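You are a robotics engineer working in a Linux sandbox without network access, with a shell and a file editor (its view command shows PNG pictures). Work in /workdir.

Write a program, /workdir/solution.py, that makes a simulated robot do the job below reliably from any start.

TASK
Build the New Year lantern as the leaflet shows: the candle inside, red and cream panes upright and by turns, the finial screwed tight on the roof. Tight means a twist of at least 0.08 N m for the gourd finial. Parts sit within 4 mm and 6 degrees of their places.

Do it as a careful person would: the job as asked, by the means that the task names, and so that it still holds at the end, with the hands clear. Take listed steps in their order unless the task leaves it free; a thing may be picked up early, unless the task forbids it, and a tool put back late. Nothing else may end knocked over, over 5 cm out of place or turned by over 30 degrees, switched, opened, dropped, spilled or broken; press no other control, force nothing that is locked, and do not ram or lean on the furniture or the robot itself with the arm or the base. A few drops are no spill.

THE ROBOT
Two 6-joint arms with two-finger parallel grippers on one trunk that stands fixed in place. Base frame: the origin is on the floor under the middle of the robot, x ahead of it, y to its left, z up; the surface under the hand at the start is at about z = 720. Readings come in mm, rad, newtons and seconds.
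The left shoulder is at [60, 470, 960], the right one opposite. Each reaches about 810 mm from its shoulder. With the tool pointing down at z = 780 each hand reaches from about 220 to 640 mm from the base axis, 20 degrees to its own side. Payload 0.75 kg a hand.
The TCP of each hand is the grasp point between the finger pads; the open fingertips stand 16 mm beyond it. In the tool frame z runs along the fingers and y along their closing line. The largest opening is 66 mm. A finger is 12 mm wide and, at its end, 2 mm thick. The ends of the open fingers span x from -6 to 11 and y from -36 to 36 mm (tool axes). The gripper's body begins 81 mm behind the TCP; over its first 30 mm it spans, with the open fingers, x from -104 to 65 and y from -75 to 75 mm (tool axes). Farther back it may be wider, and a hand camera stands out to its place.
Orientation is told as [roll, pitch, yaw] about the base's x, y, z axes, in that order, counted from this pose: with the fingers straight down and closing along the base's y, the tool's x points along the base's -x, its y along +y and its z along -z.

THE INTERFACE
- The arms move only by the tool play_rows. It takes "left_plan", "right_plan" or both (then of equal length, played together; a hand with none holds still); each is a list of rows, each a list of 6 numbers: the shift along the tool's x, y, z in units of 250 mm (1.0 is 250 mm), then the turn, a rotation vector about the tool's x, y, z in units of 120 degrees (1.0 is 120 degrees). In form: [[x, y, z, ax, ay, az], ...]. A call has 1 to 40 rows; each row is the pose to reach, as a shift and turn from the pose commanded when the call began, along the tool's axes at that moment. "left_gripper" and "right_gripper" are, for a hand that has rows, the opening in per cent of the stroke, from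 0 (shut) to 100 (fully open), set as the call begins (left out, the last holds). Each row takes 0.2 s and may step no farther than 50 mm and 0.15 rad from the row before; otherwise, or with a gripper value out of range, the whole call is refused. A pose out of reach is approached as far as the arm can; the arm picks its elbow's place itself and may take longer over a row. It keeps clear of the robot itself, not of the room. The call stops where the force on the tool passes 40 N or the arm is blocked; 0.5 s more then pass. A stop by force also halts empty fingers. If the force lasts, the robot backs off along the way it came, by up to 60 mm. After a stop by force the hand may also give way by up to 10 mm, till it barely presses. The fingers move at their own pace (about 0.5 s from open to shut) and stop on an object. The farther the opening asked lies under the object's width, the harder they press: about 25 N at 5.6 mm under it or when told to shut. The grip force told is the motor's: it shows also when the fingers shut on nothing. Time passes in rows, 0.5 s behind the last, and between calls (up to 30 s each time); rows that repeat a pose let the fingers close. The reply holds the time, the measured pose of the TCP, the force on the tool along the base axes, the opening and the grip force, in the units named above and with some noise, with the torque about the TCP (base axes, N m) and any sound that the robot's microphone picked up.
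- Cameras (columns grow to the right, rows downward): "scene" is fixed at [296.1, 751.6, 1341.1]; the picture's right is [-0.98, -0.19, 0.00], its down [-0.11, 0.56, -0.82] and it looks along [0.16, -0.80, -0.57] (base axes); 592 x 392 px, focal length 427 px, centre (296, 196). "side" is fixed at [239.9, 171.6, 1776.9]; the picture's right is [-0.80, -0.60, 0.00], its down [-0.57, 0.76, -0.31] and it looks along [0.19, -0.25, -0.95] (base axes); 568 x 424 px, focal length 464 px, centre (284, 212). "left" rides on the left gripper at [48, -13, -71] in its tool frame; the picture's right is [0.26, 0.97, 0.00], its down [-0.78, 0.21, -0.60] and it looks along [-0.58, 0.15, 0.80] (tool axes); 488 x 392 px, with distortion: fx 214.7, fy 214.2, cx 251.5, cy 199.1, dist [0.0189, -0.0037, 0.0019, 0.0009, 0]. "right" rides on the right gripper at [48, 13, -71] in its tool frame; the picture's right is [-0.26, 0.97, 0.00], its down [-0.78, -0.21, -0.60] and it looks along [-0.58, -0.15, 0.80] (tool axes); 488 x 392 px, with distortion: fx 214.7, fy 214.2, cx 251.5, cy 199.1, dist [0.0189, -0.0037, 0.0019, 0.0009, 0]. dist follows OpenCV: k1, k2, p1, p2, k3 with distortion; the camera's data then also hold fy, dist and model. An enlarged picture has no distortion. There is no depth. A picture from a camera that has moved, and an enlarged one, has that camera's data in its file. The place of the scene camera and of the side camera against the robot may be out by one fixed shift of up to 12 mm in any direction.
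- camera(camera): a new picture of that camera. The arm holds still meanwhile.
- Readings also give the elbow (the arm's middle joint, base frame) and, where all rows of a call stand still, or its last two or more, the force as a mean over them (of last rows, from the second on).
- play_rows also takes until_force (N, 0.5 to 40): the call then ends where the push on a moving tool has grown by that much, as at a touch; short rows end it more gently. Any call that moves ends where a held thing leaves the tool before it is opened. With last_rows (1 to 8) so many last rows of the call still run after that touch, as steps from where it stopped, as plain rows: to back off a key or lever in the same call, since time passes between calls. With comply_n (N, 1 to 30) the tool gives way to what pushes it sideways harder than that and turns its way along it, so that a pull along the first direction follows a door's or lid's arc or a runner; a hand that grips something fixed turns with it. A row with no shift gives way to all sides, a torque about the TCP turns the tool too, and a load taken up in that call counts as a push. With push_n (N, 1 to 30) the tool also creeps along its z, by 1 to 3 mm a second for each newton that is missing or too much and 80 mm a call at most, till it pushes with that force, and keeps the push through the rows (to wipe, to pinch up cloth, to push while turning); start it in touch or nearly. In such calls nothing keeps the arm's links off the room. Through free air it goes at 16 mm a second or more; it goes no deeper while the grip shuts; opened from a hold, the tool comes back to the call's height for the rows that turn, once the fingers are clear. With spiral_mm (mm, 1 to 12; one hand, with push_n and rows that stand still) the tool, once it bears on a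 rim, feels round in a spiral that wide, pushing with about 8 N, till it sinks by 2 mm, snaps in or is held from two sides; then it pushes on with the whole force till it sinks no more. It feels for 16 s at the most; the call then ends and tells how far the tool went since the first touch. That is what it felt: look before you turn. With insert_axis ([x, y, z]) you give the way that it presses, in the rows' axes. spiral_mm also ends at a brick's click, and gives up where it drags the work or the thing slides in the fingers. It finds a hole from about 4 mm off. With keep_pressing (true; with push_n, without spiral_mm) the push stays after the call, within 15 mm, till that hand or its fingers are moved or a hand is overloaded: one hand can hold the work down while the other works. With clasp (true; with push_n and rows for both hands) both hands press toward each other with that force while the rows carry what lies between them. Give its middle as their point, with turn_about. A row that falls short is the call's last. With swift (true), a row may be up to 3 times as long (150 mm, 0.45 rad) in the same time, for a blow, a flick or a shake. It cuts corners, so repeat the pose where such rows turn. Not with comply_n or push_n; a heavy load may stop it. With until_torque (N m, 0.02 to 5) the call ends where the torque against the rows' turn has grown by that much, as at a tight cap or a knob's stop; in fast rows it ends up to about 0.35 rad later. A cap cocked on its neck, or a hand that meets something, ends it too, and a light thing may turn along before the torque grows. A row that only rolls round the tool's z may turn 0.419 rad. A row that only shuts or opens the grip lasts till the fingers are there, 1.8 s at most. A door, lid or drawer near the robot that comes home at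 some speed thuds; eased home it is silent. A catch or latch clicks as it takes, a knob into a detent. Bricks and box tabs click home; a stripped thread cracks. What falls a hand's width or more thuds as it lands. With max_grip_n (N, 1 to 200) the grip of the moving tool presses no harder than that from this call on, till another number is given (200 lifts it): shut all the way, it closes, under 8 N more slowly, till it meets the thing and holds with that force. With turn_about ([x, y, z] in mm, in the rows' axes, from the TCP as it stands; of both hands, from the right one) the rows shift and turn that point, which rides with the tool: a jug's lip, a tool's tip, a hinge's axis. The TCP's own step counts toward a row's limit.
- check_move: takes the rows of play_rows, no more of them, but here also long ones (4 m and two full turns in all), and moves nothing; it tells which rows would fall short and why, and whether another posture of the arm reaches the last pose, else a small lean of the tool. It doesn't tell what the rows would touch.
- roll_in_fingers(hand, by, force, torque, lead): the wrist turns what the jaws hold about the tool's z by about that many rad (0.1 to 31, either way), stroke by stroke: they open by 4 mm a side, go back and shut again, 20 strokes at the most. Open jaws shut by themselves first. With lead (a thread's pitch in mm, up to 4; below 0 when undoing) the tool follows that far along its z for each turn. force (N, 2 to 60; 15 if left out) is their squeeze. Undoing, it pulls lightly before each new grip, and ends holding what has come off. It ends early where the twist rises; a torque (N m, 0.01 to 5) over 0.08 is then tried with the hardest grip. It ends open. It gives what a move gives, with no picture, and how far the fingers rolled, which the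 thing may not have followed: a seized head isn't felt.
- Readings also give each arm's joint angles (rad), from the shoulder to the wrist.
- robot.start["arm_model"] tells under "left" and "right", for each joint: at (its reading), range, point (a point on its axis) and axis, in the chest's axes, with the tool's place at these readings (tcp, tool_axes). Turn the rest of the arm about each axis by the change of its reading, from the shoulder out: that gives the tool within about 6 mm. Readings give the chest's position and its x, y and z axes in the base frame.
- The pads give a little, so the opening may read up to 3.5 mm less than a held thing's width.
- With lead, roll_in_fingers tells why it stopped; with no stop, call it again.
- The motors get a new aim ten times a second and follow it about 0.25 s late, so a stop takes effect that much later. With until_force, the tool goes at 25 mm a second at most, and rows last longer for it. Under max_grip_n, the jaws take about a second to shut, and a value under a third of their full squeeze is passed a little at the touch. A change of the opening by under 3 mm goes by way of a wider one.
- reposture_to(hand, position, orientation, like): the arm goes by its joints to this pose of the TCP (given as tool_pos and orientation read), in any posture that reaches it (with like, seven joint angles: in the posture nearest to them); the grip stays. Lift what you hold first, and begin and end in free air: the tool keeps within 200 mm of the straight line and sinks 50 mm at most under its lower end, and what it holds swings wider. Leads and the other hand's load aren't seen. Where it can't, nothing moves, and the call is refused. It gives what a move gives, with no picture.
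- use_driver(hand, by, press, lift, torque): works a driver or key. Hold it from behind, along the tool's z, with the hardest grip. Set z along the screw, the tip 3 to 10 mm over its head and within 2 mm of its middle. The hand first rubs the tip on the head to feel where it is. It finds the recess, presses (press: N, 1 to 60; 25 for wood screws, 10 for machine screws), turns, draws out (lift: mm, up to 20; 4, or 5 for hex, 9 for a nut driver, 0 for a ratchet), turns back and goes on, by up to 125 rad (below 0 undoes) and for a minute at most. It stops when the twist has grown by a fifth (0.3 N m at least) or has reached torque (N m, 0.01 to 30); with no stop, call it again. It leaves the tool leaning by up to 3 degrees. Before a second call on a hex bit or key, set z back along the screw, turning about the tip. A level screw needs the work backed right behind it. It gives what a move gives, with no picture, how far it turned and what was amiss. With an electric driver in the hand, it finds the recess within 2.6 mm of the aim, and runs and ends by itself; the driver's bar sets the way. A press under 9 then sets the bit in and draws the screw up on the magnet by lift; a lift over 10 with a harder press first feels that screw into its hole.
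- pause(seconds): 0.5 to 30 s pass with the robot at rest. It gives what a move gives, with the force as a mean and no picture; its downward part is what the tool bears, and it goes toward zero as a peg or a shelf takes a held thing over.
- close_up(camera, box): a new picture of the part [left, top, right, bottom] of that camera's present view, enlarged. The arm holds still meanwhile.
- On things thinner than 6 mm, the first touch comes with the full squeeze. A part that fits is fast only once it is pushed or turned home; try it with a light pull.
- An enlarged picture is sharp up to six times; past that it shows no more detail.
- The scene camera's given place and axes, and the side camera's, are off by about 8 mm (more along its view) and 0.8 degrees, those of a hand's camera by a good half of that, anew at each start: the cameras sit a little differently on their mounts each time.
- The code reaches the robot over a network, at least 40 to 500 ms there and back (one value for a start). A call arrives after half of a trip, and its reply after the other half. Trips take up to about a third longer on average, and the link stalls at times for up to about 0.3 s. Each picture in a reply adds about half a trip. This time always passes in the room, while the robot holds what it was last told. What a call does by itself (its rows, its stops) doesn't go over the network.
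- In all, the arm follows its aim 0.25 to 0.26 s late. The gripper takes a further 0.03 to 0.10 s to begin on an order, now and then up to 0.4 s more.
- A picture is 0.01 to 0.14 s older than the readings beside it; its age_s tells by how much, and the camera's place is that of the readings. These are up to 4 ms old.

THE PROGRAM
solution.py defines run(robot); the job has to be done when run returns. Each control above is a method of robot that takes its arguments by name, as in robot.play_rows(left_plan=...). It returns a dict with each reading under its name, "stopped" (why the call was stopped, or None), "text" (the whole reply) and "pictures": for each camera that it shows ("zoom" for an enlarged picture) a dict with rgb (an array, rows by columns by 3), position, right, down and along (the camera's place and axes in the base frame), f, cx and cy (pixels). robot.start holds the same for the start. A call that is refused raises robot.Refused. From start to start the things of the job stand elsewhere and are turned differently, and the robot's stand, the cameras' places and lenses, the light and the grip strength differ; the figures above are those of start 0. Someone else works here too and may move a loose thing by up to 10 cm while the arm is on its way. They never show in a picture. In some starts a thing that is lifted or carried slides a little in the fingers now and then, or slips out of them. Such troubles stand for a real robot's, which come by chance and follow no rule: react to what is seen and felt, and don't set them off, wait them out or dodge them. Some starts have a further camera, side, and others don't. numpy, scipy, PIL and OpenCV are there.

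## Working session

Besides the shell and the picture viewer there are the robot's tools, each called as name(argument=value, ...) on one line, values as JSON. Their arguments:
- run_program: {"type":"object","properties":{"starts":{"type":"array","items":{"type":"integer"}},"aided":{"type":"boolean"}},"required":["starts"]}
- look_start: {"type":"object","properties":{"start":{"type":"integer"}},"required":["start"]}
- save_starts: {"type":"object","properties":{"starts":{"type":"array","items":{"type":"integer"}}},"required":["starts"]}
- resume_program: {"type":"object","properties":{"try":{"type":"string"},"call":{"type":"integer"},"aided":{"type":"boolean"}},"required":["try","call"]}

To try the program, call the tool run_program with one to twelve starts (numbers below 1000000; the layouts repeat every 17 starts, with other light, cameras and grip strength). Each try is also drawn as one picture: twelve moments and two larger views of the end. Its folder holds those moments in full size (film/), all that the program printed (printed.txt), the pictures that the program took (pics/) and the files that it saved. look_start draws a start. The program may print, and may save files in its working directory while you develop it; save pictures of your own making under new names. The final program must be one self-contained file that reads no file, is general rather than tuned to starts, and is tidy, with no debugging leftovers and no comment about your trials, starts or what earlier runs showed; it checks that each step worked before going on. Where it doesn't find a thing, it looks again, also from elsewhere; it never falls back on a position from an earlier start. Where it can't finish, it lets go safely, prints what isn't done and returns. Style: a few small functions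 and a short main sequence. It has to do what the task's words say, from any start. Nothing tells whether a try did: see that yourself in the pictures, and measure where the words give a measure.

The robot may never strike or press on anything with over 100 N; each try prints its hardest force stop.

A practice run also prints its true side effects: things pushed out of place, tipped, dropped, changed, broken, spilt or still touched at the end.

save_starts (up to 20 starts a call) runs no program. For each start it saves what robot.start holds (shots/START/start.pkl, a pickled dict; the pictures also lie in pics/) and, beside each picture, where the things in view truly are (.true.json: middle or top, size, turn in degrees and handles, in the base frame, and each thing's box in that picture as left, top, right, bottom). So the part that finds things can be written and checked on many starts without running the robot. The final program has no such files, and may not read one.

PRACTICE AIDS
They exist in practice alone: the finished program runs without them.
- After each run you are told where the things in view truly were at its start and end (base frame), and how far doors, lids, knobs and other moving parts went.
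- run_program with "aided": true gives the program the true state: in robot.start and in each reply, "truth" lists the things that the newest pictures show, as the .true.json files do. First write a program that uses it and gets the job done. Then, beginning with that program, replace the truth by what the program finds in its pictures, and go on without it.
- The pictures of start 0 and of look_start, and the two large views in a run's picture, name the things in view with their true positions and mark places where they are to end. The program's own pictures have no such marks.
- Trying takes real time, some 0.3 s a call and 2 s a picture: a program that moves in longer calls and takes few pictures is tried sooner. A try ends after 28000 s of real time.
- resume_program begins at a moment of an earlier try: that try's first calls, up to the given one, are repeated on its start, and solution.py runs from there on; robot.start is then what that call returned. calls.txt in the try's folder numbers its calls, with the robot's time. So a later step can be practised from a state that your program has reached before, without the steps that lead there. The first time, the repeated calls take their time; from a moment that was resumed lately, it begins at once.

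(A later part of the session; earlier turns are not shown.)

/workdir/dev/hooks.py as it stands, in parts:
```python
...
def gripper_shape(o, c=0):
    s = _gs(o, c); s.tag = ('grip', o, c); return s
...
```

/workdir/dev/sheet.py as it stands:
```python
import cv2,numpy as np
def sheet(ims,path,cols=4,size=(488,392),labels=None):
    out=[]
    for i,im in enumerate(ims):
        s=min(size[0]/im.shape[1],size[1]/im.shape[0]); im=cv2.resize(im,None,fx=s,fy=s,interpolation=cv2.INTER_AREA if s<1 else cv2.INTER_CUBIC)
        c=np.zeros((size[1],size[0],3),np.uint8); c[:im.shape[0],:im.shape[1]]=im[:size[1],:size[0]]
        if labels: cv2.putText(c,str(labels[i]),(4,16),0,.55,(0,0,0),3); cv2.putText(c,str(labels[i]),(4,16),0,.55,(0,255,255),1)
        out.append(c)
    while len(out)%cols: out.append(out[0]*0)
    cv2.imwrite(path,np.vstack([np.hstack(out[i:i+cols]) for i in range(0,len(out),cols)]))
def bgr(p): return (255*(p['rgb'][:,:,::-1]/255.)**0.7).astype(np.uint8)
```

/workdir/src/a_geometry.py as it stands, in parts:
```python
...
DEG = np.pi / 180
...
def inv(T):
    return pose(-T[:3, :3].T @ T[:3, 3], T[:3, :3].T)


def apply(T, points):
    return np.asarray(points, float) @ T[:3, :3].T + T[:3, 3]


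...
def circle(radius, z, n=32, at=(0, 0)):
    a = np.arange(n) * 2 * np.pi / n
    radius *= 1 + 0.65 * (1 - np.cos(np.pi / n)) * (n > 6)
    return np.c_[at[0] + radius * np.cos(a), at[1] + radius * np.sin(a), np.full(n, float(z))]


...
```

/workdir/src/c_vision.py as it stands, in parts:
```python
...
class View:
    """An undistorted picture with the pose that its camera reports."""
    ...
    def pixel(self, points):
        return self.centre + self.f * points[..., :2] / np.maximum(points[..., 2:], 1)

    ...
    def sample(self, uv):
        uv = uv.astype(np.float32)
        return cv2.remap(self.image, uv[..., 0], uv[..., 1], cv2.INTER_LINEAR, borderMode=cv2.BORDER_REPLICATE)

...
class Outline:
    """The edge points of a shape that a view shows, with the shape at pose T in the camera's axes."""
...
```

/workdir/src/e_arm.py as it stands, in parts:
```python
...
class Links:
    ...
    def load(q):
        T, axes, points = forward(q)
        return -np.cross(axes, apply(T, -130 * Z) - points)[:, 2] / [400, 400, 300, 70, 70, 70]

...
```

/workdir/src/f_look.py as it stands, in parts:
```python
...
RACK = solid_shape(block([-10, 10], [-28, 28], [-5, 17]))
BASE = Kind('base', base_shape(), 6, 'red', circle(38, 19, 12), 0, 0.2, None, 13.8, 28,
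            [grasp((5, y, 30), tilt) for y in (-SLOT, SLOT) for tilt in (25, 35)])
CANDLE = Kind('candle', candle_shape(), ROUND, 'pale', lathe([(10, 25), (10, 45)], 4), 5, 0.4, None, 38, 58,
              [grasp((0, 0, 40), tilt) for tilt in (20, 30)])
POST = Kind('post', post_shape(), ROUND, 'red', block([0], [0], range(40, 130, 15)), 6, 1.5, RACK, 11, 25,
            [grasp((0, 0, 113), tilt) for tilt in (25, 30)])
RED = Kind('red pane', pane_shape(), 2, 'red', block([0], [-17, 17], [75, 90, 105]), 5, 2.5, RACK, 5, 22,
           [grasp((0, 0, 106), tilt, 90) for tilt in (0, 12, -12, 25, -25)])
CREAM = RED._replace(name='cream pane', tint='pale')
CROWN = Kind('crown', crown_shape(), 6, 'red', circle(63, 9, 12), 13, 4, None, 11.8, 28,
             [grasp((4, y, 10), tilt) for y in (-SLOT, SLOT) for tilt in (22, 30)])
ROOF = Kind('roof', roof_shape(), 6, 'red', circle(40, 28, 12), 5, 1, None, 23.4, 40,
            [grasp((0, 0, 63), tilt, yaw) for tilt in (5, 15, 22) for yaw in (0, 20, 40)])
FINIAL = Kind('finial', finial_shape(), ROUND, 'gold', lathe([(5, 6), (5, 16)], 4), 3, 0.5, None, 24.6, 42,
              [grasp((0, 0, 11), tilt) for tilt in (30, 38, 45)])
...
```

run_program(starts=[0,5,13], aided=true)

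```text
start 0: the program ran to its end; ended at 85 s after 51 calls; force stops 0; side effects: none; picture: runs/010_start0/film.png
truly, at the start (base frame, mm): lantern base middle [535.0, -50.0, 739.0], turned -90.0 degrees; lantern post middle [450.0, 365.0, 798.0], turned -90.0 degrees; lantern post middle [450.0, 325.0, 798.0], turned -90.0 degrees; lantern post middle [450.0, 285.0, 798.0], turned -90.0 degrees; lantern post middle [450.0, 245.0, 798.0], turned -90.0 degrees; lantern post middle [450.0, 205.0, 798.0], turned -90.0 degrees; lantern post middle [450.0, 165.0, 798.0], turned -90.0 degrees; lantern crown middle [605.0, 295.0, 742.0], turned -90.0 degrees; battery candle middle [520.0, 170.0, 761.0], turned -90.0 degrees; red lantern pane middle [442.0, -283.0, 787.0], turned -90.0 degrees; cream lantern pane middle [442.0, -447.0, 787.0], turned -90.0 degrees; red lantern pane middle [442.0, -365.0, 787.0], turned -90.0 degrees; cream lantern pane middle [495.0, -283.0, 787.0], turned -90.0 degrees; red lantern pane middle [501.0, -447.0, 787.0], turned -90.0 degrees; cream lantern pane middle [495.0, -365.0, 787.0], turned -90.0 degrees; lantern roof middle [616.0, -365.0, 765.0], turned -90.0 degrees
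truly, at the end (base frame, mm): lantern base middle [535.0, -50.0, 739.0], turned -90.0 degrees; lantern post middle [450.0, 365.0, 798.0], turned -90.0 degrees; lantern post middle [450.0, 325.0, 798.0], turned -90.0 degrees; lantern post middle [450.0, 285.0, 798.0], turned -90.0 degrees; lantern post middle [450.0, 245.0, 798.0], turned -90.0 degrees; lantern post middle [450.0, 205.0, 798.0], turned -90.0 degrees; lantern post middle [450.0, 165.0, 798.0], turned -90.0 degrees; lantern crown middle [605.0, 295.0, 742.0], turned -90.0 degrees; battery candle middle [520.0, 170.0, 761.0], turned -90.0 degrees; red lantern pane middle [442.0, -283.0, 787.0], turned -90.0 degrees; cream lantern pane middle [442.0, -447.0, 787.0], turned -90.0 degrees; red lantern pane middle [442.0, -365.0, 787.0], turned -90.0 degrees; cream lantern pane middle [495.0, -283.0, 787.0], turned -90.0 degrees; red lantern pane middle [501.0, -447.0, 787.0], turned -90.0 degrees; cream lantern pane middle [495.0, -365.0, 787.0], turned -90.0 degrees; lantern roof middle [616.0, -365.0, 765.0], turned -90.0 degrees

start 5: the program ran to its end; ended at 103 s after 55 calls; force stops 0; side effects: none; picture: runs/010_start5/film.png
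truly, at the start (base frame, mm): lantern base middle [334.0, 12.0, 739.0], turned 84.0 degrees; lantern post middle [450.0, 415.0, 798.0], turned -90.0 degrees; lantern post middle [450.0, 375.0, 798.0], turned -90.0 degrees; lantern post middle [450.0, 335.0, 798.0], turned -90.0 degrees; lantern post middle [450.0, 295.0, 798.0], turned -90.0 degrees; lantern post middle [450.0, 255.0, 798.0], turned -90.0 degrees; lantern post middle [450.0, 215.0, 798.0], turned -90.0 degrees; lantern crown middle [605.0, 345.0, 742.0], turned -90.0 degrees; battery candle middle [520.0, 220.0, 761.0], turned -90.0 degrees; red lantern pane middle [442.0, -233.0, 787.0], turned -90.0 degrees; cream lantern pane middle [442.0, -397.0, 787.0], turned -90.0 degrees; red lantern pane middle [442.0, -315.0, 787.0], turned -90.0 degrees; cream lantern pane middle [495.0, -233.0, 787.0], turned -90.0 degrees; red lantern pane middle [495.0, -397.0, 787.0], turned -90.0 degrees; cream lantern pane middle [495.0, -315.0, 787.0], turned -90.0 degrees; lantern roof middle [623.0, -354.0, 765.0], turned -85.0 degrees
truly, at the end (base frame, mm): lantern base middle [334.0, 12.0, 739.0], turned 84.0 degrees; lantern post middle [450.0, 415.0, 798.0], turned -90.0 degrees; lantern post middle [450.0, 375.0, 798.0], turned -90.0 degrees; lantern post middle [450.0, 335.0, 798.0], turned -90.0 degrees; lantern post middle [450.0, 295.0, 798.0], turned -90.0 degrees; lantern post middle [450.0, 255.0, 798.0], turned -90.0 degrees; lantern post middle [450.0, 215.0, 798.0], turned -90.0 degrees; lantern crown middle [605.0, 345.0, 742.0], turned -90.0 degrees; battery candle middle [520.0, 220.0, 761.0], turned -90.0 degrees; red lantern pane middle [442.0, -233.0, 787.0], turned -90.0 degrees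; cream lantern pane middle [442.0, -397.0, 787.0], turned -90.0 degrees; red lantern pane middle [442.0, -315.0, 787.0], turned -90.0 degrees; cream lantern pane middle [495.0, -233.0, 787.0], turned -90.0 degrees; red lantern pane middle [495.0, -397.0, 787.0], turned -90.0 degrees; cream lantern pane middle [495.0, -315.0, 787.0], turned -90.0 degrees; lantern roof middle [623.0, -354.0, 765.0], turned -85.0 degrees

start 13: the program ran to its end; ended at 88 s after 53 calls; force stops 0; side effects: none; picture: runs/010_start13/film.png
truly, at the start (base frame, mm): lantern base middle [535.0, 0.0, 739.0], turned -90.0 degrees; lantern post middle [450.0, 415.0, 798.0], turned -90.0 degrees; lantern post middle [450.0, 375.0, 798.0], turned -90.0 degrees; lantern post middle [450.0, 335.0, 798.0], turned -90.0 degrees; lantern post middle [450.0, 295.0, 798.0], turned -90.0 degrees; lantern post middle [450.0, 255.0, 798.0], turned -90.0 degrees; lantern post middle [450.0, 215.0, 798.0], turned -90.0 degrees; lantern crown middle [605.0, 345.0, 742.0], turned -90.0 degrees; battery candle middle [520.0, 220.0, 761.0], turned -90.0 degrees; red lantern pane middle [442.0, -233.0, 787.0], turned -90.0 degrees; cream lantern pane middle [442.0, -397.0, 787.0], turned -90.0 degrees; red lantern pane middle [442.0, -315.0, 787.0], turned -90.0 degrees; cream lantern pane middle [495.0, -233.0, 787.0], turned -90.0 degrees; red lantern pane middle [495.0, -397.0, 787.0], turned -90.0 degrees; cream lantern pane middle [495.0, -315.0, 787.0], turned -90.0 degrees; lantern roof middle [641.0, -328.0, 765.0], turned -172.0 degrees
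truly, at the end (base frame, mm): lantern base middle [535.0, 0.0, 739.0], turned -90.0 degrees; lantern post middle [450.0, 415.0, 798.0], turned -90.0 degrees; lantern post middle [450.0, 375.0, 798.0], turned -90.0 degrees; lantern post middle [450.0, 335.0, 798.0], turned -90.0 degrees; lantern post middle [450.0, 295.0, 798.0], turned -90.0 degrees; lantern post middle [450.0, 255.0, 798.0], turned -90.0 degrees; lantern post middle [450.0, 215.0, 798.0], turned -90.0 degrees; lantern crown middle [605.0, 345.0, 742.0], turned -90.0 degrees; battery candle middle [520.0, 220.0, 761.0], turned -90.0 degrees; red lantern pane middle [442.0, -233.0, 787.0], turned -90.0 degrees; cream lantern pane middle [442.0, -397.0, 787.0], turned -90.0 degrees; red lantern pane middle [442.0, -315.0, 787.0], turned -90.0 degrees; cream lantern pane middle [495.0, -233.0, 787.0], turned -90.0 degrees; red lantern pane middle [495.0, -397.0, 787.0], turned -90.0 degrees; cream lantern pane middle [495.0, -315.0, 787.0], turned -90.0 degrees; lantern roof middle [641.0, -328.0, 765.0], turned -172.0 degrees
```

```bash
cd /workdir; cut -c1-200 runs/010_start5/log.txt | grep -v "text:" | head -90; grep "text:" runs/010_start5/log.txt | head -8; for s in 0 13; do grep -E "confirm|thing|MISS" runs/010_start$s/log.txt | cut -c1-110 | grep -E "False|MISS|base0"; done
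```

```text
[2 1] fingers left 0.76 [-3.9  2.2 -1.3] [ 0.  -0.  -0.2]
[4 3] fingers right 0.87 [ 0.3  2.2 -4.2] [-0.  -0.1  0. ]
[5 8]   travel r [ 300. -380. 1030.] err [-1.   0.2 -0.3] [-0.   0.   0.2] q [ 0.36 -0.43  2.08  0.    1.05  0.  ] cpu 0.0
[6 14]   travel l [ 300.  380. 1030.] err [-0.7  0.5 -0.6] [ 0.1 -0.1  0.1] q [-0.35 -0.43  2.09 -0.    1.05  0.01] cpu 0.0
[7 18]   travel r [ 300. -160. 1000.] err [-0.6 -1.   0. ] [-0.1  0.1 -0.1] q [ 0.91  0.09  1.74  0.    0.92 -0.01] cpu 0.0
[8 18]  guesses right base 40 [0.57 0.53 0.38 0.38 0.38 0.37 0.35 0.35]
[9 18]   confirm base [332.5   2.5 720. ] True 0.84 [328.    16.77 720.01]
[10 24]   travel r [204. -68. 917.] err [ 0.3  0.6 -2.2] [-0.2  0.1  0.2] q [ 1.41  0.31  1.85 -0.7   0.67  1.23] cpu 0.0
[11 24]     measure r base0 score 0.84 amount 1913 f 607 moved [ 1.7 -2.4  0. ] [-0.3  0.1 -0.1] sd [4.5 4.9 3.2] [0.7 0.5 0.5]
[12 31]   travel r [329. -68. 920.] err [1.  1.5 1. ] [-0.3  0.3 -0.1] q [ 0.89  0.52  1.46  0.25  0.93 -0.87] cpu 0.0
[13 31]     measure r base0 score 0.84 amount 2070 f 525 moved [-0.9 -0.2 -0.5] [0.1 0.1 0.1] sd [1.7 1.5 1.7] [0.3 0.3 0.2]
[14 35]   travel r [297. -42. 906.] err [ 0.3  0.4 -0.3] [ 0.1 -0.1 -0.1] q [ 1.07  0.53  1.49 -0.04  0.82 -0.02] cpu 0.0
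[15 35]     measure r base0 score 0.89 amount 1914 f 515 moved [ 0.4  0.3 -0.1] [ 0.  -0.1 -0. ] sd [0.8 0.7 0.9] [0.2 0.2 0.2]
[15 35]       TRUE lantern base [334.0, 12.0, 739.0] yaw 84.0 tilt 0 [720.0, 758.0]
[15 35] [331.78  17.07 720.05] [-3.96  4.37 -6.   33.52 -6.55 28.79  0.   -0.84  0.29 -0.32  2.5  -0.  ]
[16 41]   travel r [ 349. -354. 1004.] err [-0.7 -0.5 -0.9] [ 0.2 -0.   0. ] q [ 0.39 -0.21  2.03 -0.05  0.89  0.01] cpu 0.0
[17 41]  guesses right red pane 43 [0.64 0.62 0.62 0.53 0.47 0.47 0.45 0.44]
[18 41]   confirm red pane [ 440. -310.  725.] True 0.55 [ 446.61 -308.84  722.5 ]
[19 41]   confirm red pane [ 440. -230.  725.] True 0.64 [ 449.25 -225.55  721.49]
[20 41]   confirm red pane [ 492.5 -392.5  725. ] False 0.49 
[21 41]   confirm red pane [ 487.5 -392.5  725. ] False 0.50 
[22 41]   confirm red pane [ 455. -305.  725.] True 0.77 [ 447.68 -309.31  727.74]
[22 41]  guesses right cream pane 203 [0.7  0.69 0.68 0.58 0.55 0.54 0.49 0.49]
[23 41]   confirm cream pane [ 492.5 -310.   725. ] True 0.84 [ 498.49 -309.35  726.15]
[24 41]   confirm cream pane [ 442.5 -392.5  725. ] True 0.90 [ 445.94 -391.5   726.54]
[25 41]   confirm cream pane [ 495.  -227.5  725. ] True 0.83 [ 496.74 -227.99  725.96]
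[26 50]   travel r [ 436. -358.  974.] err [ 2.1  0.2 -0.4] [-0.   0.3 -0.2] q [ 0.3   0.08  1.86 -0.05  0.77 -0.  ] cpu 0.0
[27 50]  guesses right roof 31 [0.45 0.4  0.38 0.34 0.33 0.33 0.27 0.26]
[28 50]   confirm roof [ 625.  -347.5  725. ] True 0.72 [ 624.05 -347.36  725.95]
[29 56]   travel r [ 300. -380. 1030.] err [ 0.3 -0.3 -0.2] [ 0.1 -0.1 -0.4] q [ 0.36 -0.44  2.1  -0.04  1.05 -0.03] cpu 0.0
[30 60]   travel l [ 300.  160. 1000.] err [ 1.8  0.2 -0.9] [-0.1 -0.1  0.1] q [-0.91  0.08  1.76  0.    0.92 -0.  ] cpu 0.0
[31 60]     measure l base0 score 0.74 amount 2153 f 392 moved [ -5.3 -17.5   8.4] [-1.8  1.2  0.7] sd [21.5 24.7 23.5] [3.  1.9 2.7]
[32 65]   travel l [316. 170. 917.] err [ 0.9  0.4 -0.1] [ 0.1  0.1 -0.1] q [-0.66  0.22  1.97 -0.73  0.63  1.29] cpu 0.0
[33 65]     measure l base0 score 0.75 amount 1841 f 675 moved [-1.5 -0.4  0.7] [-0.  -0.3  0. ] sd [4.8 2.9 2.5] [0.5 0.6 0.5]
[34 72]   travel l [254.  61. 921.] err [-1.  -1.6  1. ] [ 0.  0. -0.] q [-1.23  0.44  1.57  0.28  0.86 -0.9 ] cpu 0.0
[35 72]     measure l base0 score 0.82 amount 2064 f 556 moved [-0.2 -0.5  1.1] [ 0.1  0.2 -0. ] sd [1.5 1.6 1.7] [0.3 0.3 0.2]
[36 76]   travel l [297.  79. 906.] err [-0.1 -0.3 -0.2] [ 0.1 -0.   0. ] q [-1.03  0.43  1.62 -0.03  0.75  0.  ] cpu 0.0
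[37 76]     measure l base0 score 0.79 amount 2014 f 485 moved [-0.1 -0.1  0.2] [ 0.  0. -0.] sd [0.7 0.8 0.9] [0.2 0.2 0.2]
[37 76]       TRUE lantern base [334.0, 12.0, 739.0] yaw 84.0 tilt 0 [720.0, 758.0]
[37 76] [332.85  14.57 719.98] [ 2.01  4.19  0.46 19.77 19.49 11.03  0.    3.64 -0.33  0.22  0.79  0.  ]
[38 81]   travel l [346. 361. 984.] err [ 0.   1.1 -0.2] [-0.   0.1 -0.1] q [-0.36 -0.21  2.1  -0.02  0.8  -0.01] cpu 0.0
[39 81]  guesses left post 24 [0.73 0.66 0.6  0.58 0.57 0.56 0.48 0.42]
[40 81]   confirm post [447.5 420.  726. ] True 0.83 [444.81 419.49 727.42]
[41 81]   confirm post [445. 340. 726.] True 0.75 [444.6  340.26 727.32]
[42 81]   confirm post [455. 380. 726.] True 0.65 [444.64 379.97 726.75]
[43 81]   confirm post [455.  422.5 726. ] False 0.00 
[44 81]   confirm post [457.5 337.5 726. ] False 0.00 
[44 81]  guesses left candle 220 [0.54 0.49 0.49 0.48 0.46 0.4  0.4  0.4 ]
[45 81]   confirm candle [525.  172.5 725. ] False 0.36 
[46 81]   confirm candle [520.  427.5 725. ] False 0.20 
[47 81]   confirm candle [512.5 180.  725. ] False 0.33 
[48 90]   travel l [492. 361. 954.] err [-1.6  0.8 -1.1] [-0.1 -0.1 -0.1] q [-0.25  0.28  1.69 -0.02  0.71 -0.02] cpu 0.0
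[49 90]  guesses left candle 172 [0.62 0.33 0.32 0.3  0.29 0.28 0.28 0.28]
[50 90]   confirm candle [515.  227.5 725. ] True 0.59 [517.57 223.65 721.25]
[50 90]  guesses left crown 4 [0.56 0.48 0.4  0.39]
[51 90]   confirm crown [600. 350. 733.] True 0.71 [600.7  350.5  731.19]
[51 90]  guesses left finial 2 [0.53 0.29]
[52 90]   confirm finial [755. 295. 723.] True 0.63 [758.25 293.72 721.26]
[53 96]   travel l [542. 229. 954.] err [ 0.3 -1.9 -1.3] [0.2 0.1 0.1] q [-0.47  0.57  1.27 -0.02  0.84 -0.01] cpu 0.0
[55 102]   travel l [ 300.  380. 1030.] err [-0.1  1.3 -0.1] [-0.3  0.2 -0. ] q [-0.36 -0.43  2.08 -0.02  1.03 -0.01] cpu 0.0
[55 102]    thing base0 [332.2  15.  746. ] foot 720.2 yaw 24.0 lean 0.2
[55 102]    thing candle1 [517.9 223.5 758.3] foot 721.8 yaw 0.0 lean 0.3
[55 102]    thing post2 [443.9 418.9 799.5] foot 727.5 yaw -0.0 lean 0.3
[55 102]    thing post3 [444.2 339.9 799.6] foot 727.6 yaw -0.0 lean 0.3
[55 102]    thing post4 [444.4 379.5 799.2] foot 727.2 yaw -0.0 lean 0.3
[55 102]    MISSING post5
[55 102]    MISSING post6
[55 102]    MISSING post7
[55 102]    thing red pane8 [ 442.3 -310.1  783.7] foot 721.8 yaw -8.1 lean 2.5
[55 102]    thing red pane9 [ 443.6 -227.5  782.2] foot 720.3 yaw -7.0 lean 2.7
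[55 102]    thing red pane10 [ 442.2 -311.8  788.7] foot 726.8 yaw 0.5 lean 3.8
[55 102]    thing cream pane11 [ 495.  -311.6  787.4] foot 725.5 yaw 0.2 lean 2.4
[55 102]    thing cream pane12 [ 442.2 -393.8  788.1] foot 726.2 yaw 0.2 lean 2.7
[55 102]    thing cream pane13 [ 493.9 -230.1  787.7] foot 725.7 yaw -0.2 lean 2.1
[55 102]    thing crown14 [601.  350.6 740.6] foot 731.6 yaw 30.3 lean 0.2
[55 102]    thing roof15 [ 623.3 -350.1  766.4] foot 725.9 yaw 35.4 lean 0.2
[55 102]    thing finial16 [758.3 293.8 740. ] foot 721.3 yaw -0.0 lean 0.2
[5 8]    text: right joints allow a turn about the tool's z of: [2.967, -2.967]
[6 14]    text: left joints allow a turn about the tool's z of: [2.967, -2.967]
[7 18]    text: right joints allow a turn about the tool's z of: [2.967, -2.967]
[10 24]    text: right joints allow a turn about the tool's z of: [1.745, -4.189]
[12 31]    text: right joints allow a turn about the tool's z of: [3.84, -2.094]
[14 35]    text: right joints allow a turn about the tool's z of: [2.967, -2.967]
[16 41]    text: right joints allow a turn about the tool's z of: [2.967, -2.967]
[26 50]    text: right joints allow a turn about the tool's z of: [2.967, -2.967]
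[40 69]   confirm post [490.  222.5 726. ] False 0.32 
[41 69]   confirm post [490.  322.5 726. ] False 0.31 
[42 69]   confirm post [490. 375. 726.] False 0.31 
[43 69]   confirm candle [502.5 125.  725. ] False 0.36 
[51 84]    thing base0 [533.1 -41.6 745.5] foot 719.7 yaw 30.9 lean 0.1
[51 84]    MISSING post4
[51 84]    MISSING post5
[51 84]    MISSING post6
[51 84]    MISSING post7
[41 69]   confirm post [495. 325. 726.] False 0.35 
[42 69]   confirm post [485. 420. 726.] False 0.35 
[43 69]   confirm candle [495.  197.5 725. ] False 0.41 
[44 69]   confirm candle [487.5 350.  725. ] False 0.24 
[45 69]   confirm candle [535.  422.5 725. ] False 0.23 
[53 88]    thing base0 [538.4  -2.1 745.3] foot 719.5 yaw 30.2 lean 0.1
[53 88]    MISSING post5
[53 88]    MISSING post6
[53 88]    MISSING post7
```

```bash
cd /workdir; cat > dev/ov.py <<'E'
"""ov.py run from to [cols] [pattern] -> tmp/ov.png"""
import sys,glob,cv2
sys.path.insert(0,'/workdir/dev')
from sheet import *
d=glob.glob('/workdir/runs/'+sys.argv[1]+'*')[0]
ns=set()
for a in sys.argv[2].split(','):
    a=[int(x) for x in a.split('-')]; ns|=set(range(a[0],a[-1]+1))
fs=sorted(glob.glob(d+'/ov/*.jpg'),key=lambda f:int(f.split('_')[-1][:-4]))
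fs=[f for f in fs if int(f.split('/')[-1][:4]) in ns]
ims=[cv2.imread(f) for f in fs]
have={int(f.split('/')[-1][:4]) for f in fs}
for n in sorted(ns-have):
    for f in glob.glob(d+'/pics/%03d_zoom.png'%n): ims.append((255*(cv2.imread(f)/255.)**.7).astype(np.uint8))
cols=int(sys.argv[3]) if len(sys.argv)>3 else min(4,len(ims)); k=float(sys.argv[4]) if len(sys.argv)>4 else 1
sheet(ims,'/workdir/tmp/ov.png',cols,(int(488*k),int(392*k)))
E
python3 dev/ov.py 010_start5 17-22,39-45,50,52
```

```text
(no output)
```

View /workdir/tmp/ov.png

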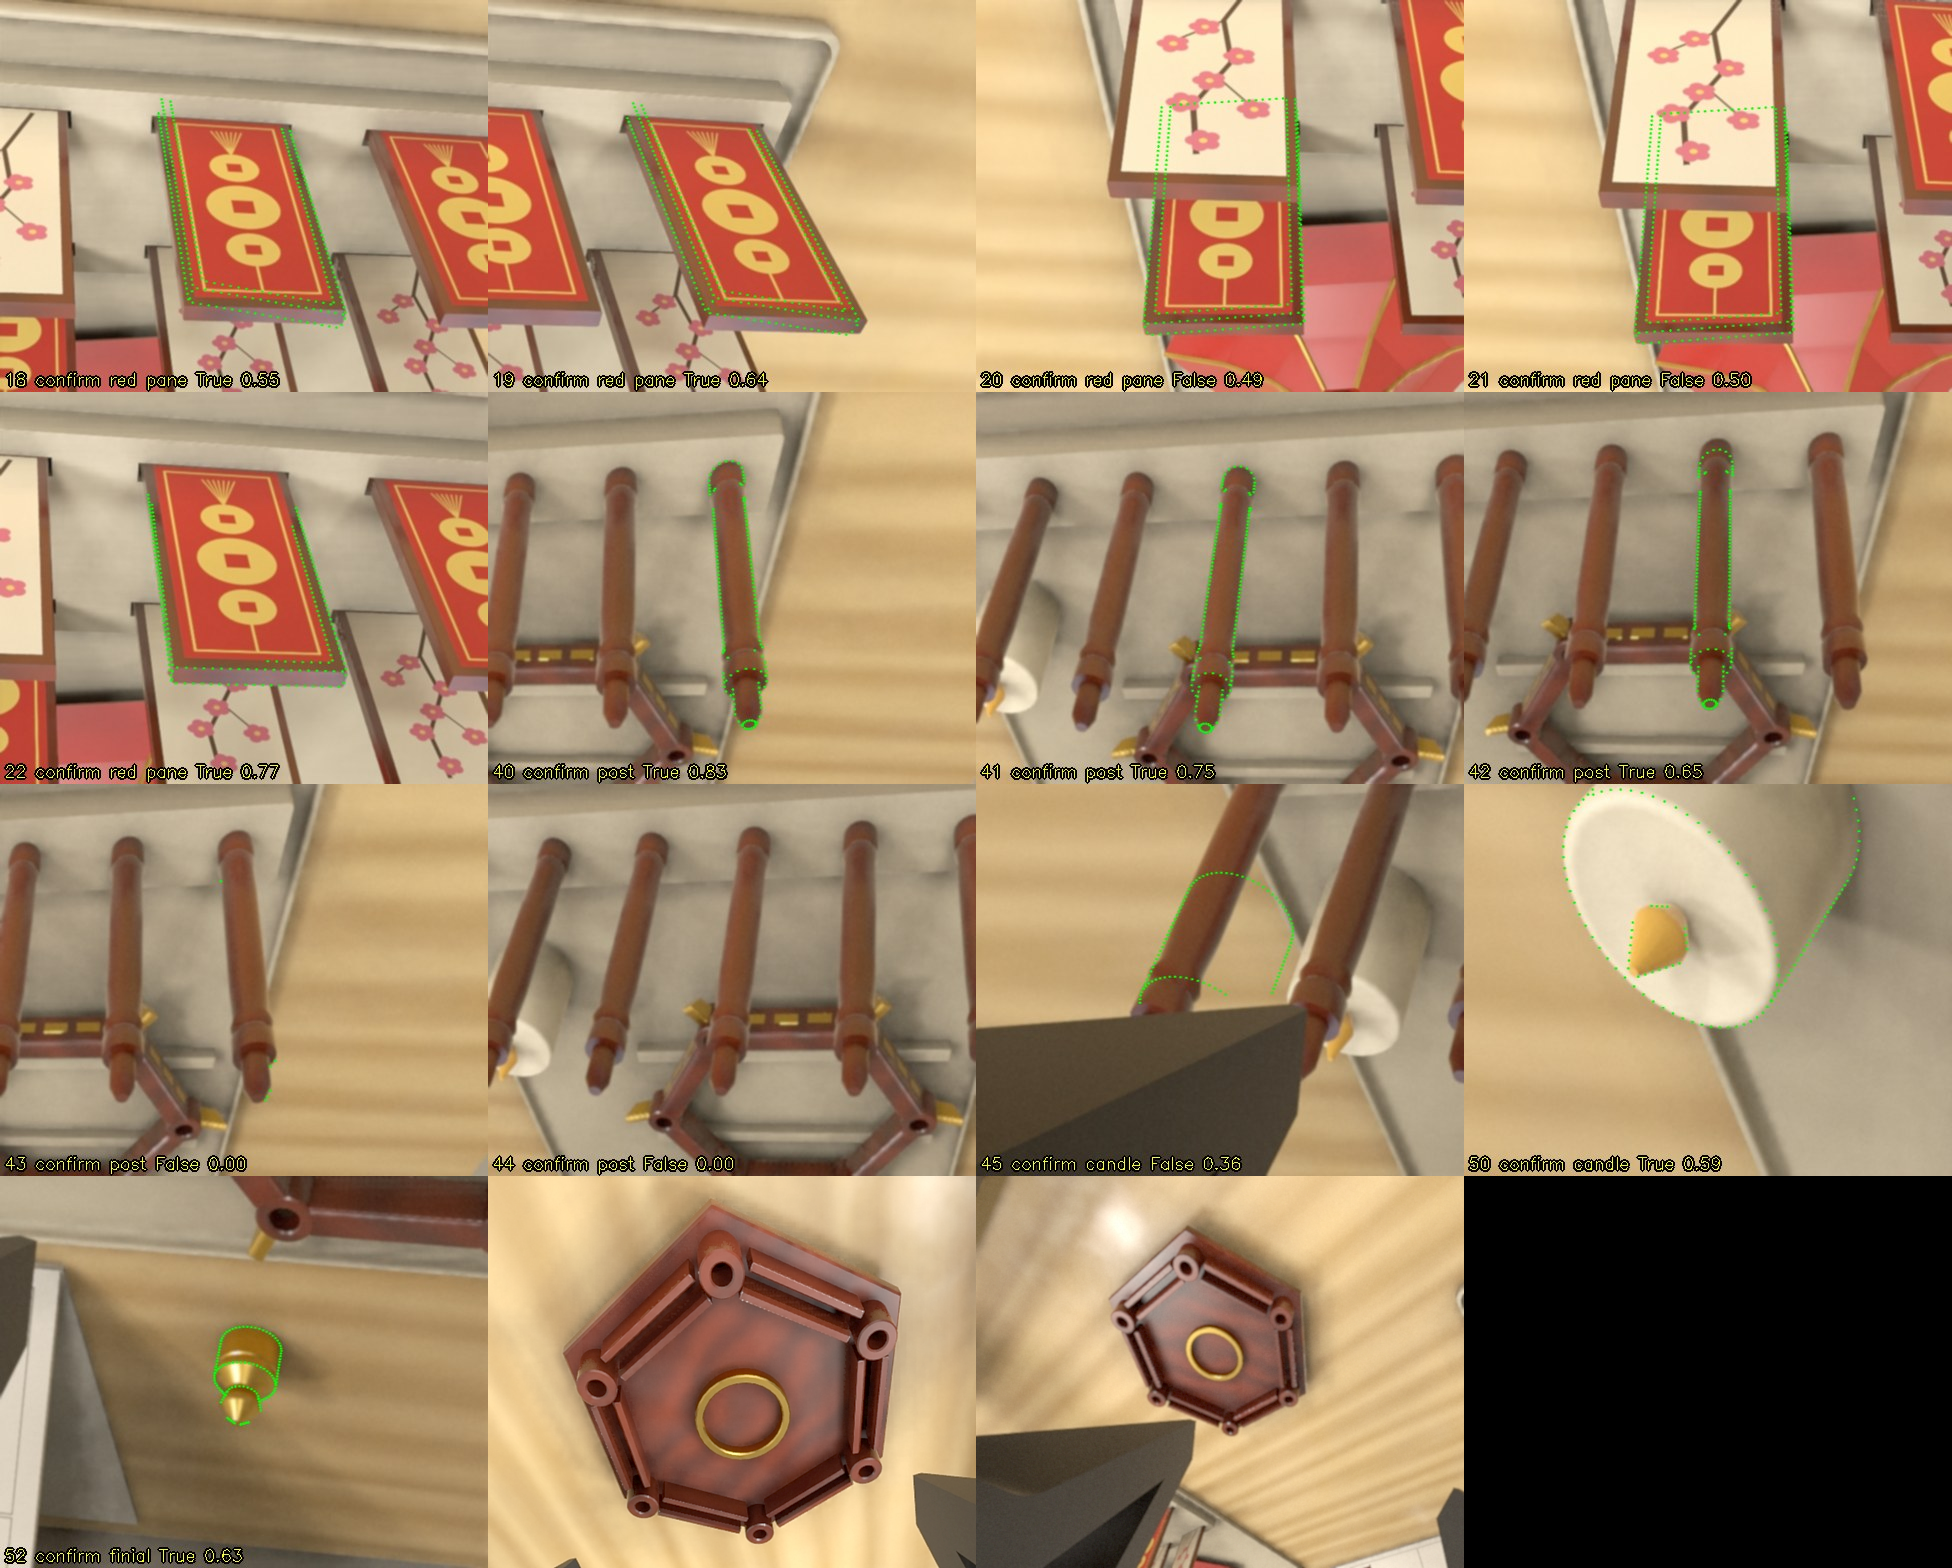

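```bash
cd /workdir; cat > dev/replay.py <<'E'
import sys,glob,pickle,time,json
sys.path.insert(0,'/workdir/dev')
for _p in sorted(glob.glob('/workdir/src/[a-g]*.py')): exec(open(_p).read())
from sheet import *
np.set_printoptions(precision=2,suppress=True,linewidth=200)
def six(e): return '%s %s' % (e[:3].round(1), (e[3:] / DEG).round(1))
KINDS={k.name:k for k in (BASE,CANDLE,POST,RED,CREAM,CROWN,ROOF,FINIAL)}
def shape_of(tag):
    if tag=='rack': return RACK
    if isinstance(tag,tuple): return gripper_shape(*tag[1:])
    return KINDS[tag].shape
def fits(run):
    d=glob.glob('/workdir/runs/'+run+'*')[0]; out=[]
    with open(d+'/fits.pkl','rb') as f:
        while True:
            try: r=pickle.load(f)
            except EOFError: break
            r['dir']=d; r['kind']=next((k for n,k in KINDS.items() if n in r['tag']),None); r['bl']=[(shape_of(t),T,g) for t,T,g in r['bl']]; out.append(r)
    return out
def picture(r):
    p=json.load(open(r['dir']+'/pics/%03d_zoom.json'%r['n'])); p['rgb']=cv2.imread(r['dir']+'/pics/%03d_zoom.png'%r['n'])[:,:,::-1]; return p
def draw(p,v,items,scale=1,rad=9):
    im=cv2.resize(bgr(p),None,fx=scale,fy=scale,interpolation=cv2.INTER_CUBIC)
    for n,(shape,T,bl) in enumerate(items):
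        for q in (Outline(v,shape,T,bl).uv+.5)*scale-.5: cv2.circle(im,(int(q[0]*16),int(q[1]*16)),rad,[(0,255,0),(255,255,0),(255,0,255)][n%3],-1,cv2.LINE_AA,4)
    return im
E
cat > /tmp/t.py <<'E'
exec(open('/workdir/dev/replay.py').read())
ims=[]
for r in fits('010_start5')+fits('010_start0'):
    if 'pane True' in r['tag'] and r['out'][1]>0.75:
        p=picture(r); v=View(p,None); T=r['out'][0]
        s=np.sign(inv(T)[0,3])
        yy,zz=np.meshgrid(np.arange(-28,28,.1),np.arange(128,0,-.2))
        im=v.sample(v.pixel(apply(T,np.stack([0*yy+2.5*s,yy,zz],-1))))
        ims.append(im[:,:,::-1].astype(np.uint8)); print(r['n'],r['tag'],r['out'][1])
        if 'red' in r['tag']:
            g=im[150:450,:,1].mean(0); d=np.gradient(g); print([(round(-28+i*.1,1),round(d[i],1)) for i in range(1,len(d)-1) if abs(d[i])>1.2 and abs(d[i])>=max(abs(d[i-1]),abs(d[i+1])) and abs(-28+i*.1)>16])
            g=im[:,120:200,1].mean(1); d=np.gradient(g); print([(round(128-i*.2,1),round(d[i],1)) for i in range(1,len(d)-1) if abs(d[i])>1.5 and abs(d[i])>=max(abs(d[i-1]),abs(d[i+1])) and (i<100 or i>520)])
cv2.imwrite('/workdir/tmp/ov.png',np.hstack(ims[:6:2]+ims[4:5]))
E
python3 /tmp/t.py | sed 's/np.float[0-9]*//g'
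```

```text
22 confirm red pane True 0.7677746552211497
[(-25.3, (-2.9)), (-25.1, (-2.9)), (-19.7, (1.3)), (-16.7, (-1.6)), (16.9, (1.4)), (20.1, (-1.2)), (24.8, (2.8))]
[(6.2, (2.2)), (4.0, (2.3)), (2.4, (2.2)), (2.0, (2.2))]
23 confirm cream pane True 0.8402753514066099
24 confirm cream pane True 0.9001277807492201
25 confirm cream pane True 0.8282530972628666Traceback (most recent call last):
  File "/tmp/t.py", line 5, in <module>
    p=picture(r); v=View(p,None); T=r['out'][0]
  File "<string>", line 21, in picture
FileNotFoundError: [Errno 2] No such file or directory: '/workdir/runs/010_start0/pics/021_zoom.json'
```

```bash
cd /workdir; ls runs/010_start0/pics | tr '\n' ' '; ls runs/010_start5/pics | tr '\n' ' '; head -30 runs/010_start0/calls.txt | tr '\n' ';'; grep -n "confirm" runs/010_start0/log.txt | head -12
```

```text
000_left.json 000_left.png 000_right.json 000_right.png 000_scene.json 000_scene.png 000_side.json 000_side.png 002_zoom.json 002_zoom.png 004_zoom.json 004_zoom.png 010_zoom.json 010_zoom.png 011_zoom.json 011_zoom.png 014_zoom.json 014_zoom.png 017_zoom.json 017_zoom.png 019_zoom.json 019_zoom.png 022_zoom.json 022_zoom.png 023_zoom.json 023_zoom.png 024_zoom.json 024_zoom.png 025_zoom.json 025_zoom.png 026_zoom.json 026_zoom.png 027_zoom.json 027_zoom.png 028_zoom.json 028_zoom.png 031_zoom.json 031_zoom.png 032_zoom.json 032_zoom.png 036_zoom.json 036_zoom.png 039_zoom.json 039_zoom.png 041_zoom.json 041_zoom.png 044_zoom.json 044_zoom.png 047_zoom.json 047_zoom.png 048_zoom.json 048_zoom.png 049_zoom.json 049_zoom.png 050_zoom.json 050_zoom.png 051_zoom.json 051_zoom.png 052_zoom.json 052_zoom.png 053_zoom.json 053_zoom.png 054_zoom.json 054_zoom.png 057_zoom.json 057_zoom.png 058_zoom.json 058_zoom.png 059_zoom.json 059_zoom.png 061_zoom.json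 061_zoom.png 000_left.json 000_left.png 000_right.json 000_right.png 000_scene.json 000_scene.png 000_side.json 000_side.png 002_zoom.json 002_zoom.png 004_zoom.json 004_zoom.png 010_zoom.json 010_zoom.png 011_zoom.json 011_zoom.png 014_zoom.json 014_zoom.png 017_zoom.json 017_zoom.png 019_zoom.json 019_zoom.png 022_zoom.json 022_zoom.png 023_zoom.json 023_zoom.png 024_zoom.json 024_zoom.png 025_zoom.json 025_zoom.png 026_zoom.json 026_zoom.png 027_zoom.json 027_zoom.png 028_zoom.json 028_zoom.png 030_zoom.json 030_zoom.png 031_zoom.json 031_zoom.png 033_zoom.json 033_zoom.png 034_zoom.json 034_zoom.png 039_zoom.json 039_zoom.png 042_zoom.json 042_zoom.png 045_zoom.json 045_zoom.png 047_zoom.json 047_zoom.png 050_zoom.json 050_zoom.png 051_zoom.json 051_zoom.png 052_zoom.json 052_zoom.png 053_zoom.json 053_zoom.png 054_zoom.json 054_zoom.png 055_zoom.json 055_zoom.png 056_zoom.json 056_zoom.png 057_zoom.json 057_zoom.png 058_zoom.json 058_zoom.png 061_zoom.json 061_zoom.png 062_zoom.json 062_zoom.png 064_zoom.json 064_zoom.png 065_zoom.json 065_zoom.png 067_zoom.json 067_zoom.png 1 0.8 s reposture_to;2 1.0 s close_up;3 2.0 s reposture_to;4 2.2 s close_up;5 7.2 s play_rows;6 12.8 s play_rows;7 16.5 s play_rows;8 16.7 s close_up;9 17.6 s close_up;10 21.5 s play_rows;11 21.6 s close_up;12 27.5 s play_rows;13 27.7 s close_up;14 30.9 s play_rows;15 31.1 s close_up;16 36.0 s play_rows;17 36.1 s close_up;18 36.7 s close_up;19 37.0 s close_up;20 37.3 s close_up;21 38.6 s close_up;22 38.8 s close_up;23 39.1 s close_up;24 42.0 s play_rows;25 42.1 s close_up;26 43.5 s close_up;27 47.2 s play_rows;28 50.9 s play_rows;29 51.0 s close_up;30 54.5 s play_rows;10:[9 16]   confirm base [527.5 -47.5 720. ] True 0.80 [528.23 -32.45 720.07]
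25:[18 36]   confirm red pane [ 507.5 -442.5  725. ] True 0.58 [ 508.78 -445.68  721.85]
26:[19 36]   confirm red pane [ 442.5 -360.   725. ] True 0.66 [ 448.04 -360.96  725.93]
27:[20 36]   confirm red pane [ 440. -280.  725.] True 0.62 [ 443.46 -281.45  725.57]
29:[21 36]   confirm cream pane [ 497.5 -360.   725. ] True 0.90 [ 500.62 -359.96  725.99]
30:[22 36]   confirm cream pane [ 497.5 -277.5  725. ] True 0.86 [ 499.52 -278.47  725.47]
31:[23 36]   confirm cream pane [ 445.  -442.5  725. ] True 0.82 [ 449.35 -442.23  726.  ]
35:[26 42]   confirm roof [ 620.  -357.5  725. ] True 0.77 [ 620.01 -358.34  725.65]
55:[38 69]   confirm post [460.  372.5 726. ] True 0.58 [448.4  372.71 727.33]
56:[39 69]   confirm post [455. 330. 726.] True 0.63 [448.39 331.12 727.46]
57:[40 69]   confirm post [490.  222.5 726. ] False 0.32 
58:[41 69]   confirm post [490.  322.5 726. ] False 0.31 
```

```bash
cd /workdir; cat >> dev/sheet.py <<'E'
import glob as _g, functools as _f
@_f.lru_cache(None)
def zooms(d):
    """call number -> picture path stem"""
    ns=[int(l.split()[0]) for l in open(d+'/calls.txt') if 'close_up' in l]
    fs=sorted(_g.glob(d+'/pics/*_zoom.png'),key=lambda f:int(f.split('/')[-1].split('_')[0]))
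    return {n:f[:-4] for n,f in zip(ns[::-1],fs[::-1])}
E
python3 - <<'E'
p='/workdir/dev/replay.py'; s=open(p).read()
s=s.replace("""p=json.load(open(r['dir']+'/pics/%03d_zoom.json'%r['n'])); p['rgb']=cv2.imread(r['dir']+'/pics/%03d_zoom.png'%r['n'])""","""f=zooms(r['dir'])[r['n']]; p=json.load(open(f+'.json')); p['rgb']=cv2.imread(f+'.png')""")
open(p,'w').write(s)
p='/workdir/dev/ov.py'; s=open(p).read()
s=s.replace("""for f in glob.glob(d+'/pics/%03d_zoom.png'%n):""","""for f in [zooms(d)[n]+'.png'] if n in zooms(d) else []:""")
open(p,'w').write(s)
E
python3 /tmp/t.py | sed 's/np.float[0-9]*//g'
```

```text
22 confirm red pane True 0.7677746552211497
[(-25.4, (-7.7)), (-18.8, (12.6)), (-17.8, (-13.0)), (17.8, (13.4)), (18.8, (-13.5)), (24.7, (10.2))]
[(124.0, (-4.2)), (116.2, (17.9)), (115.0, (-17.3)), (10.4, (7.9)), (8.6, (-8.1)), (4.2, (9.2))]
23 confirm cream pane True 0.8402753514066099
24 confirm cream pane True 0.9001277807492201
25 confirm cream pane True 0.8282530972628666
21 confirm cream pane True 0.9000663459594442
22 confirm cream pane True 0.8627282166416
23 confirm cream pane True 0.8195326137871621
```

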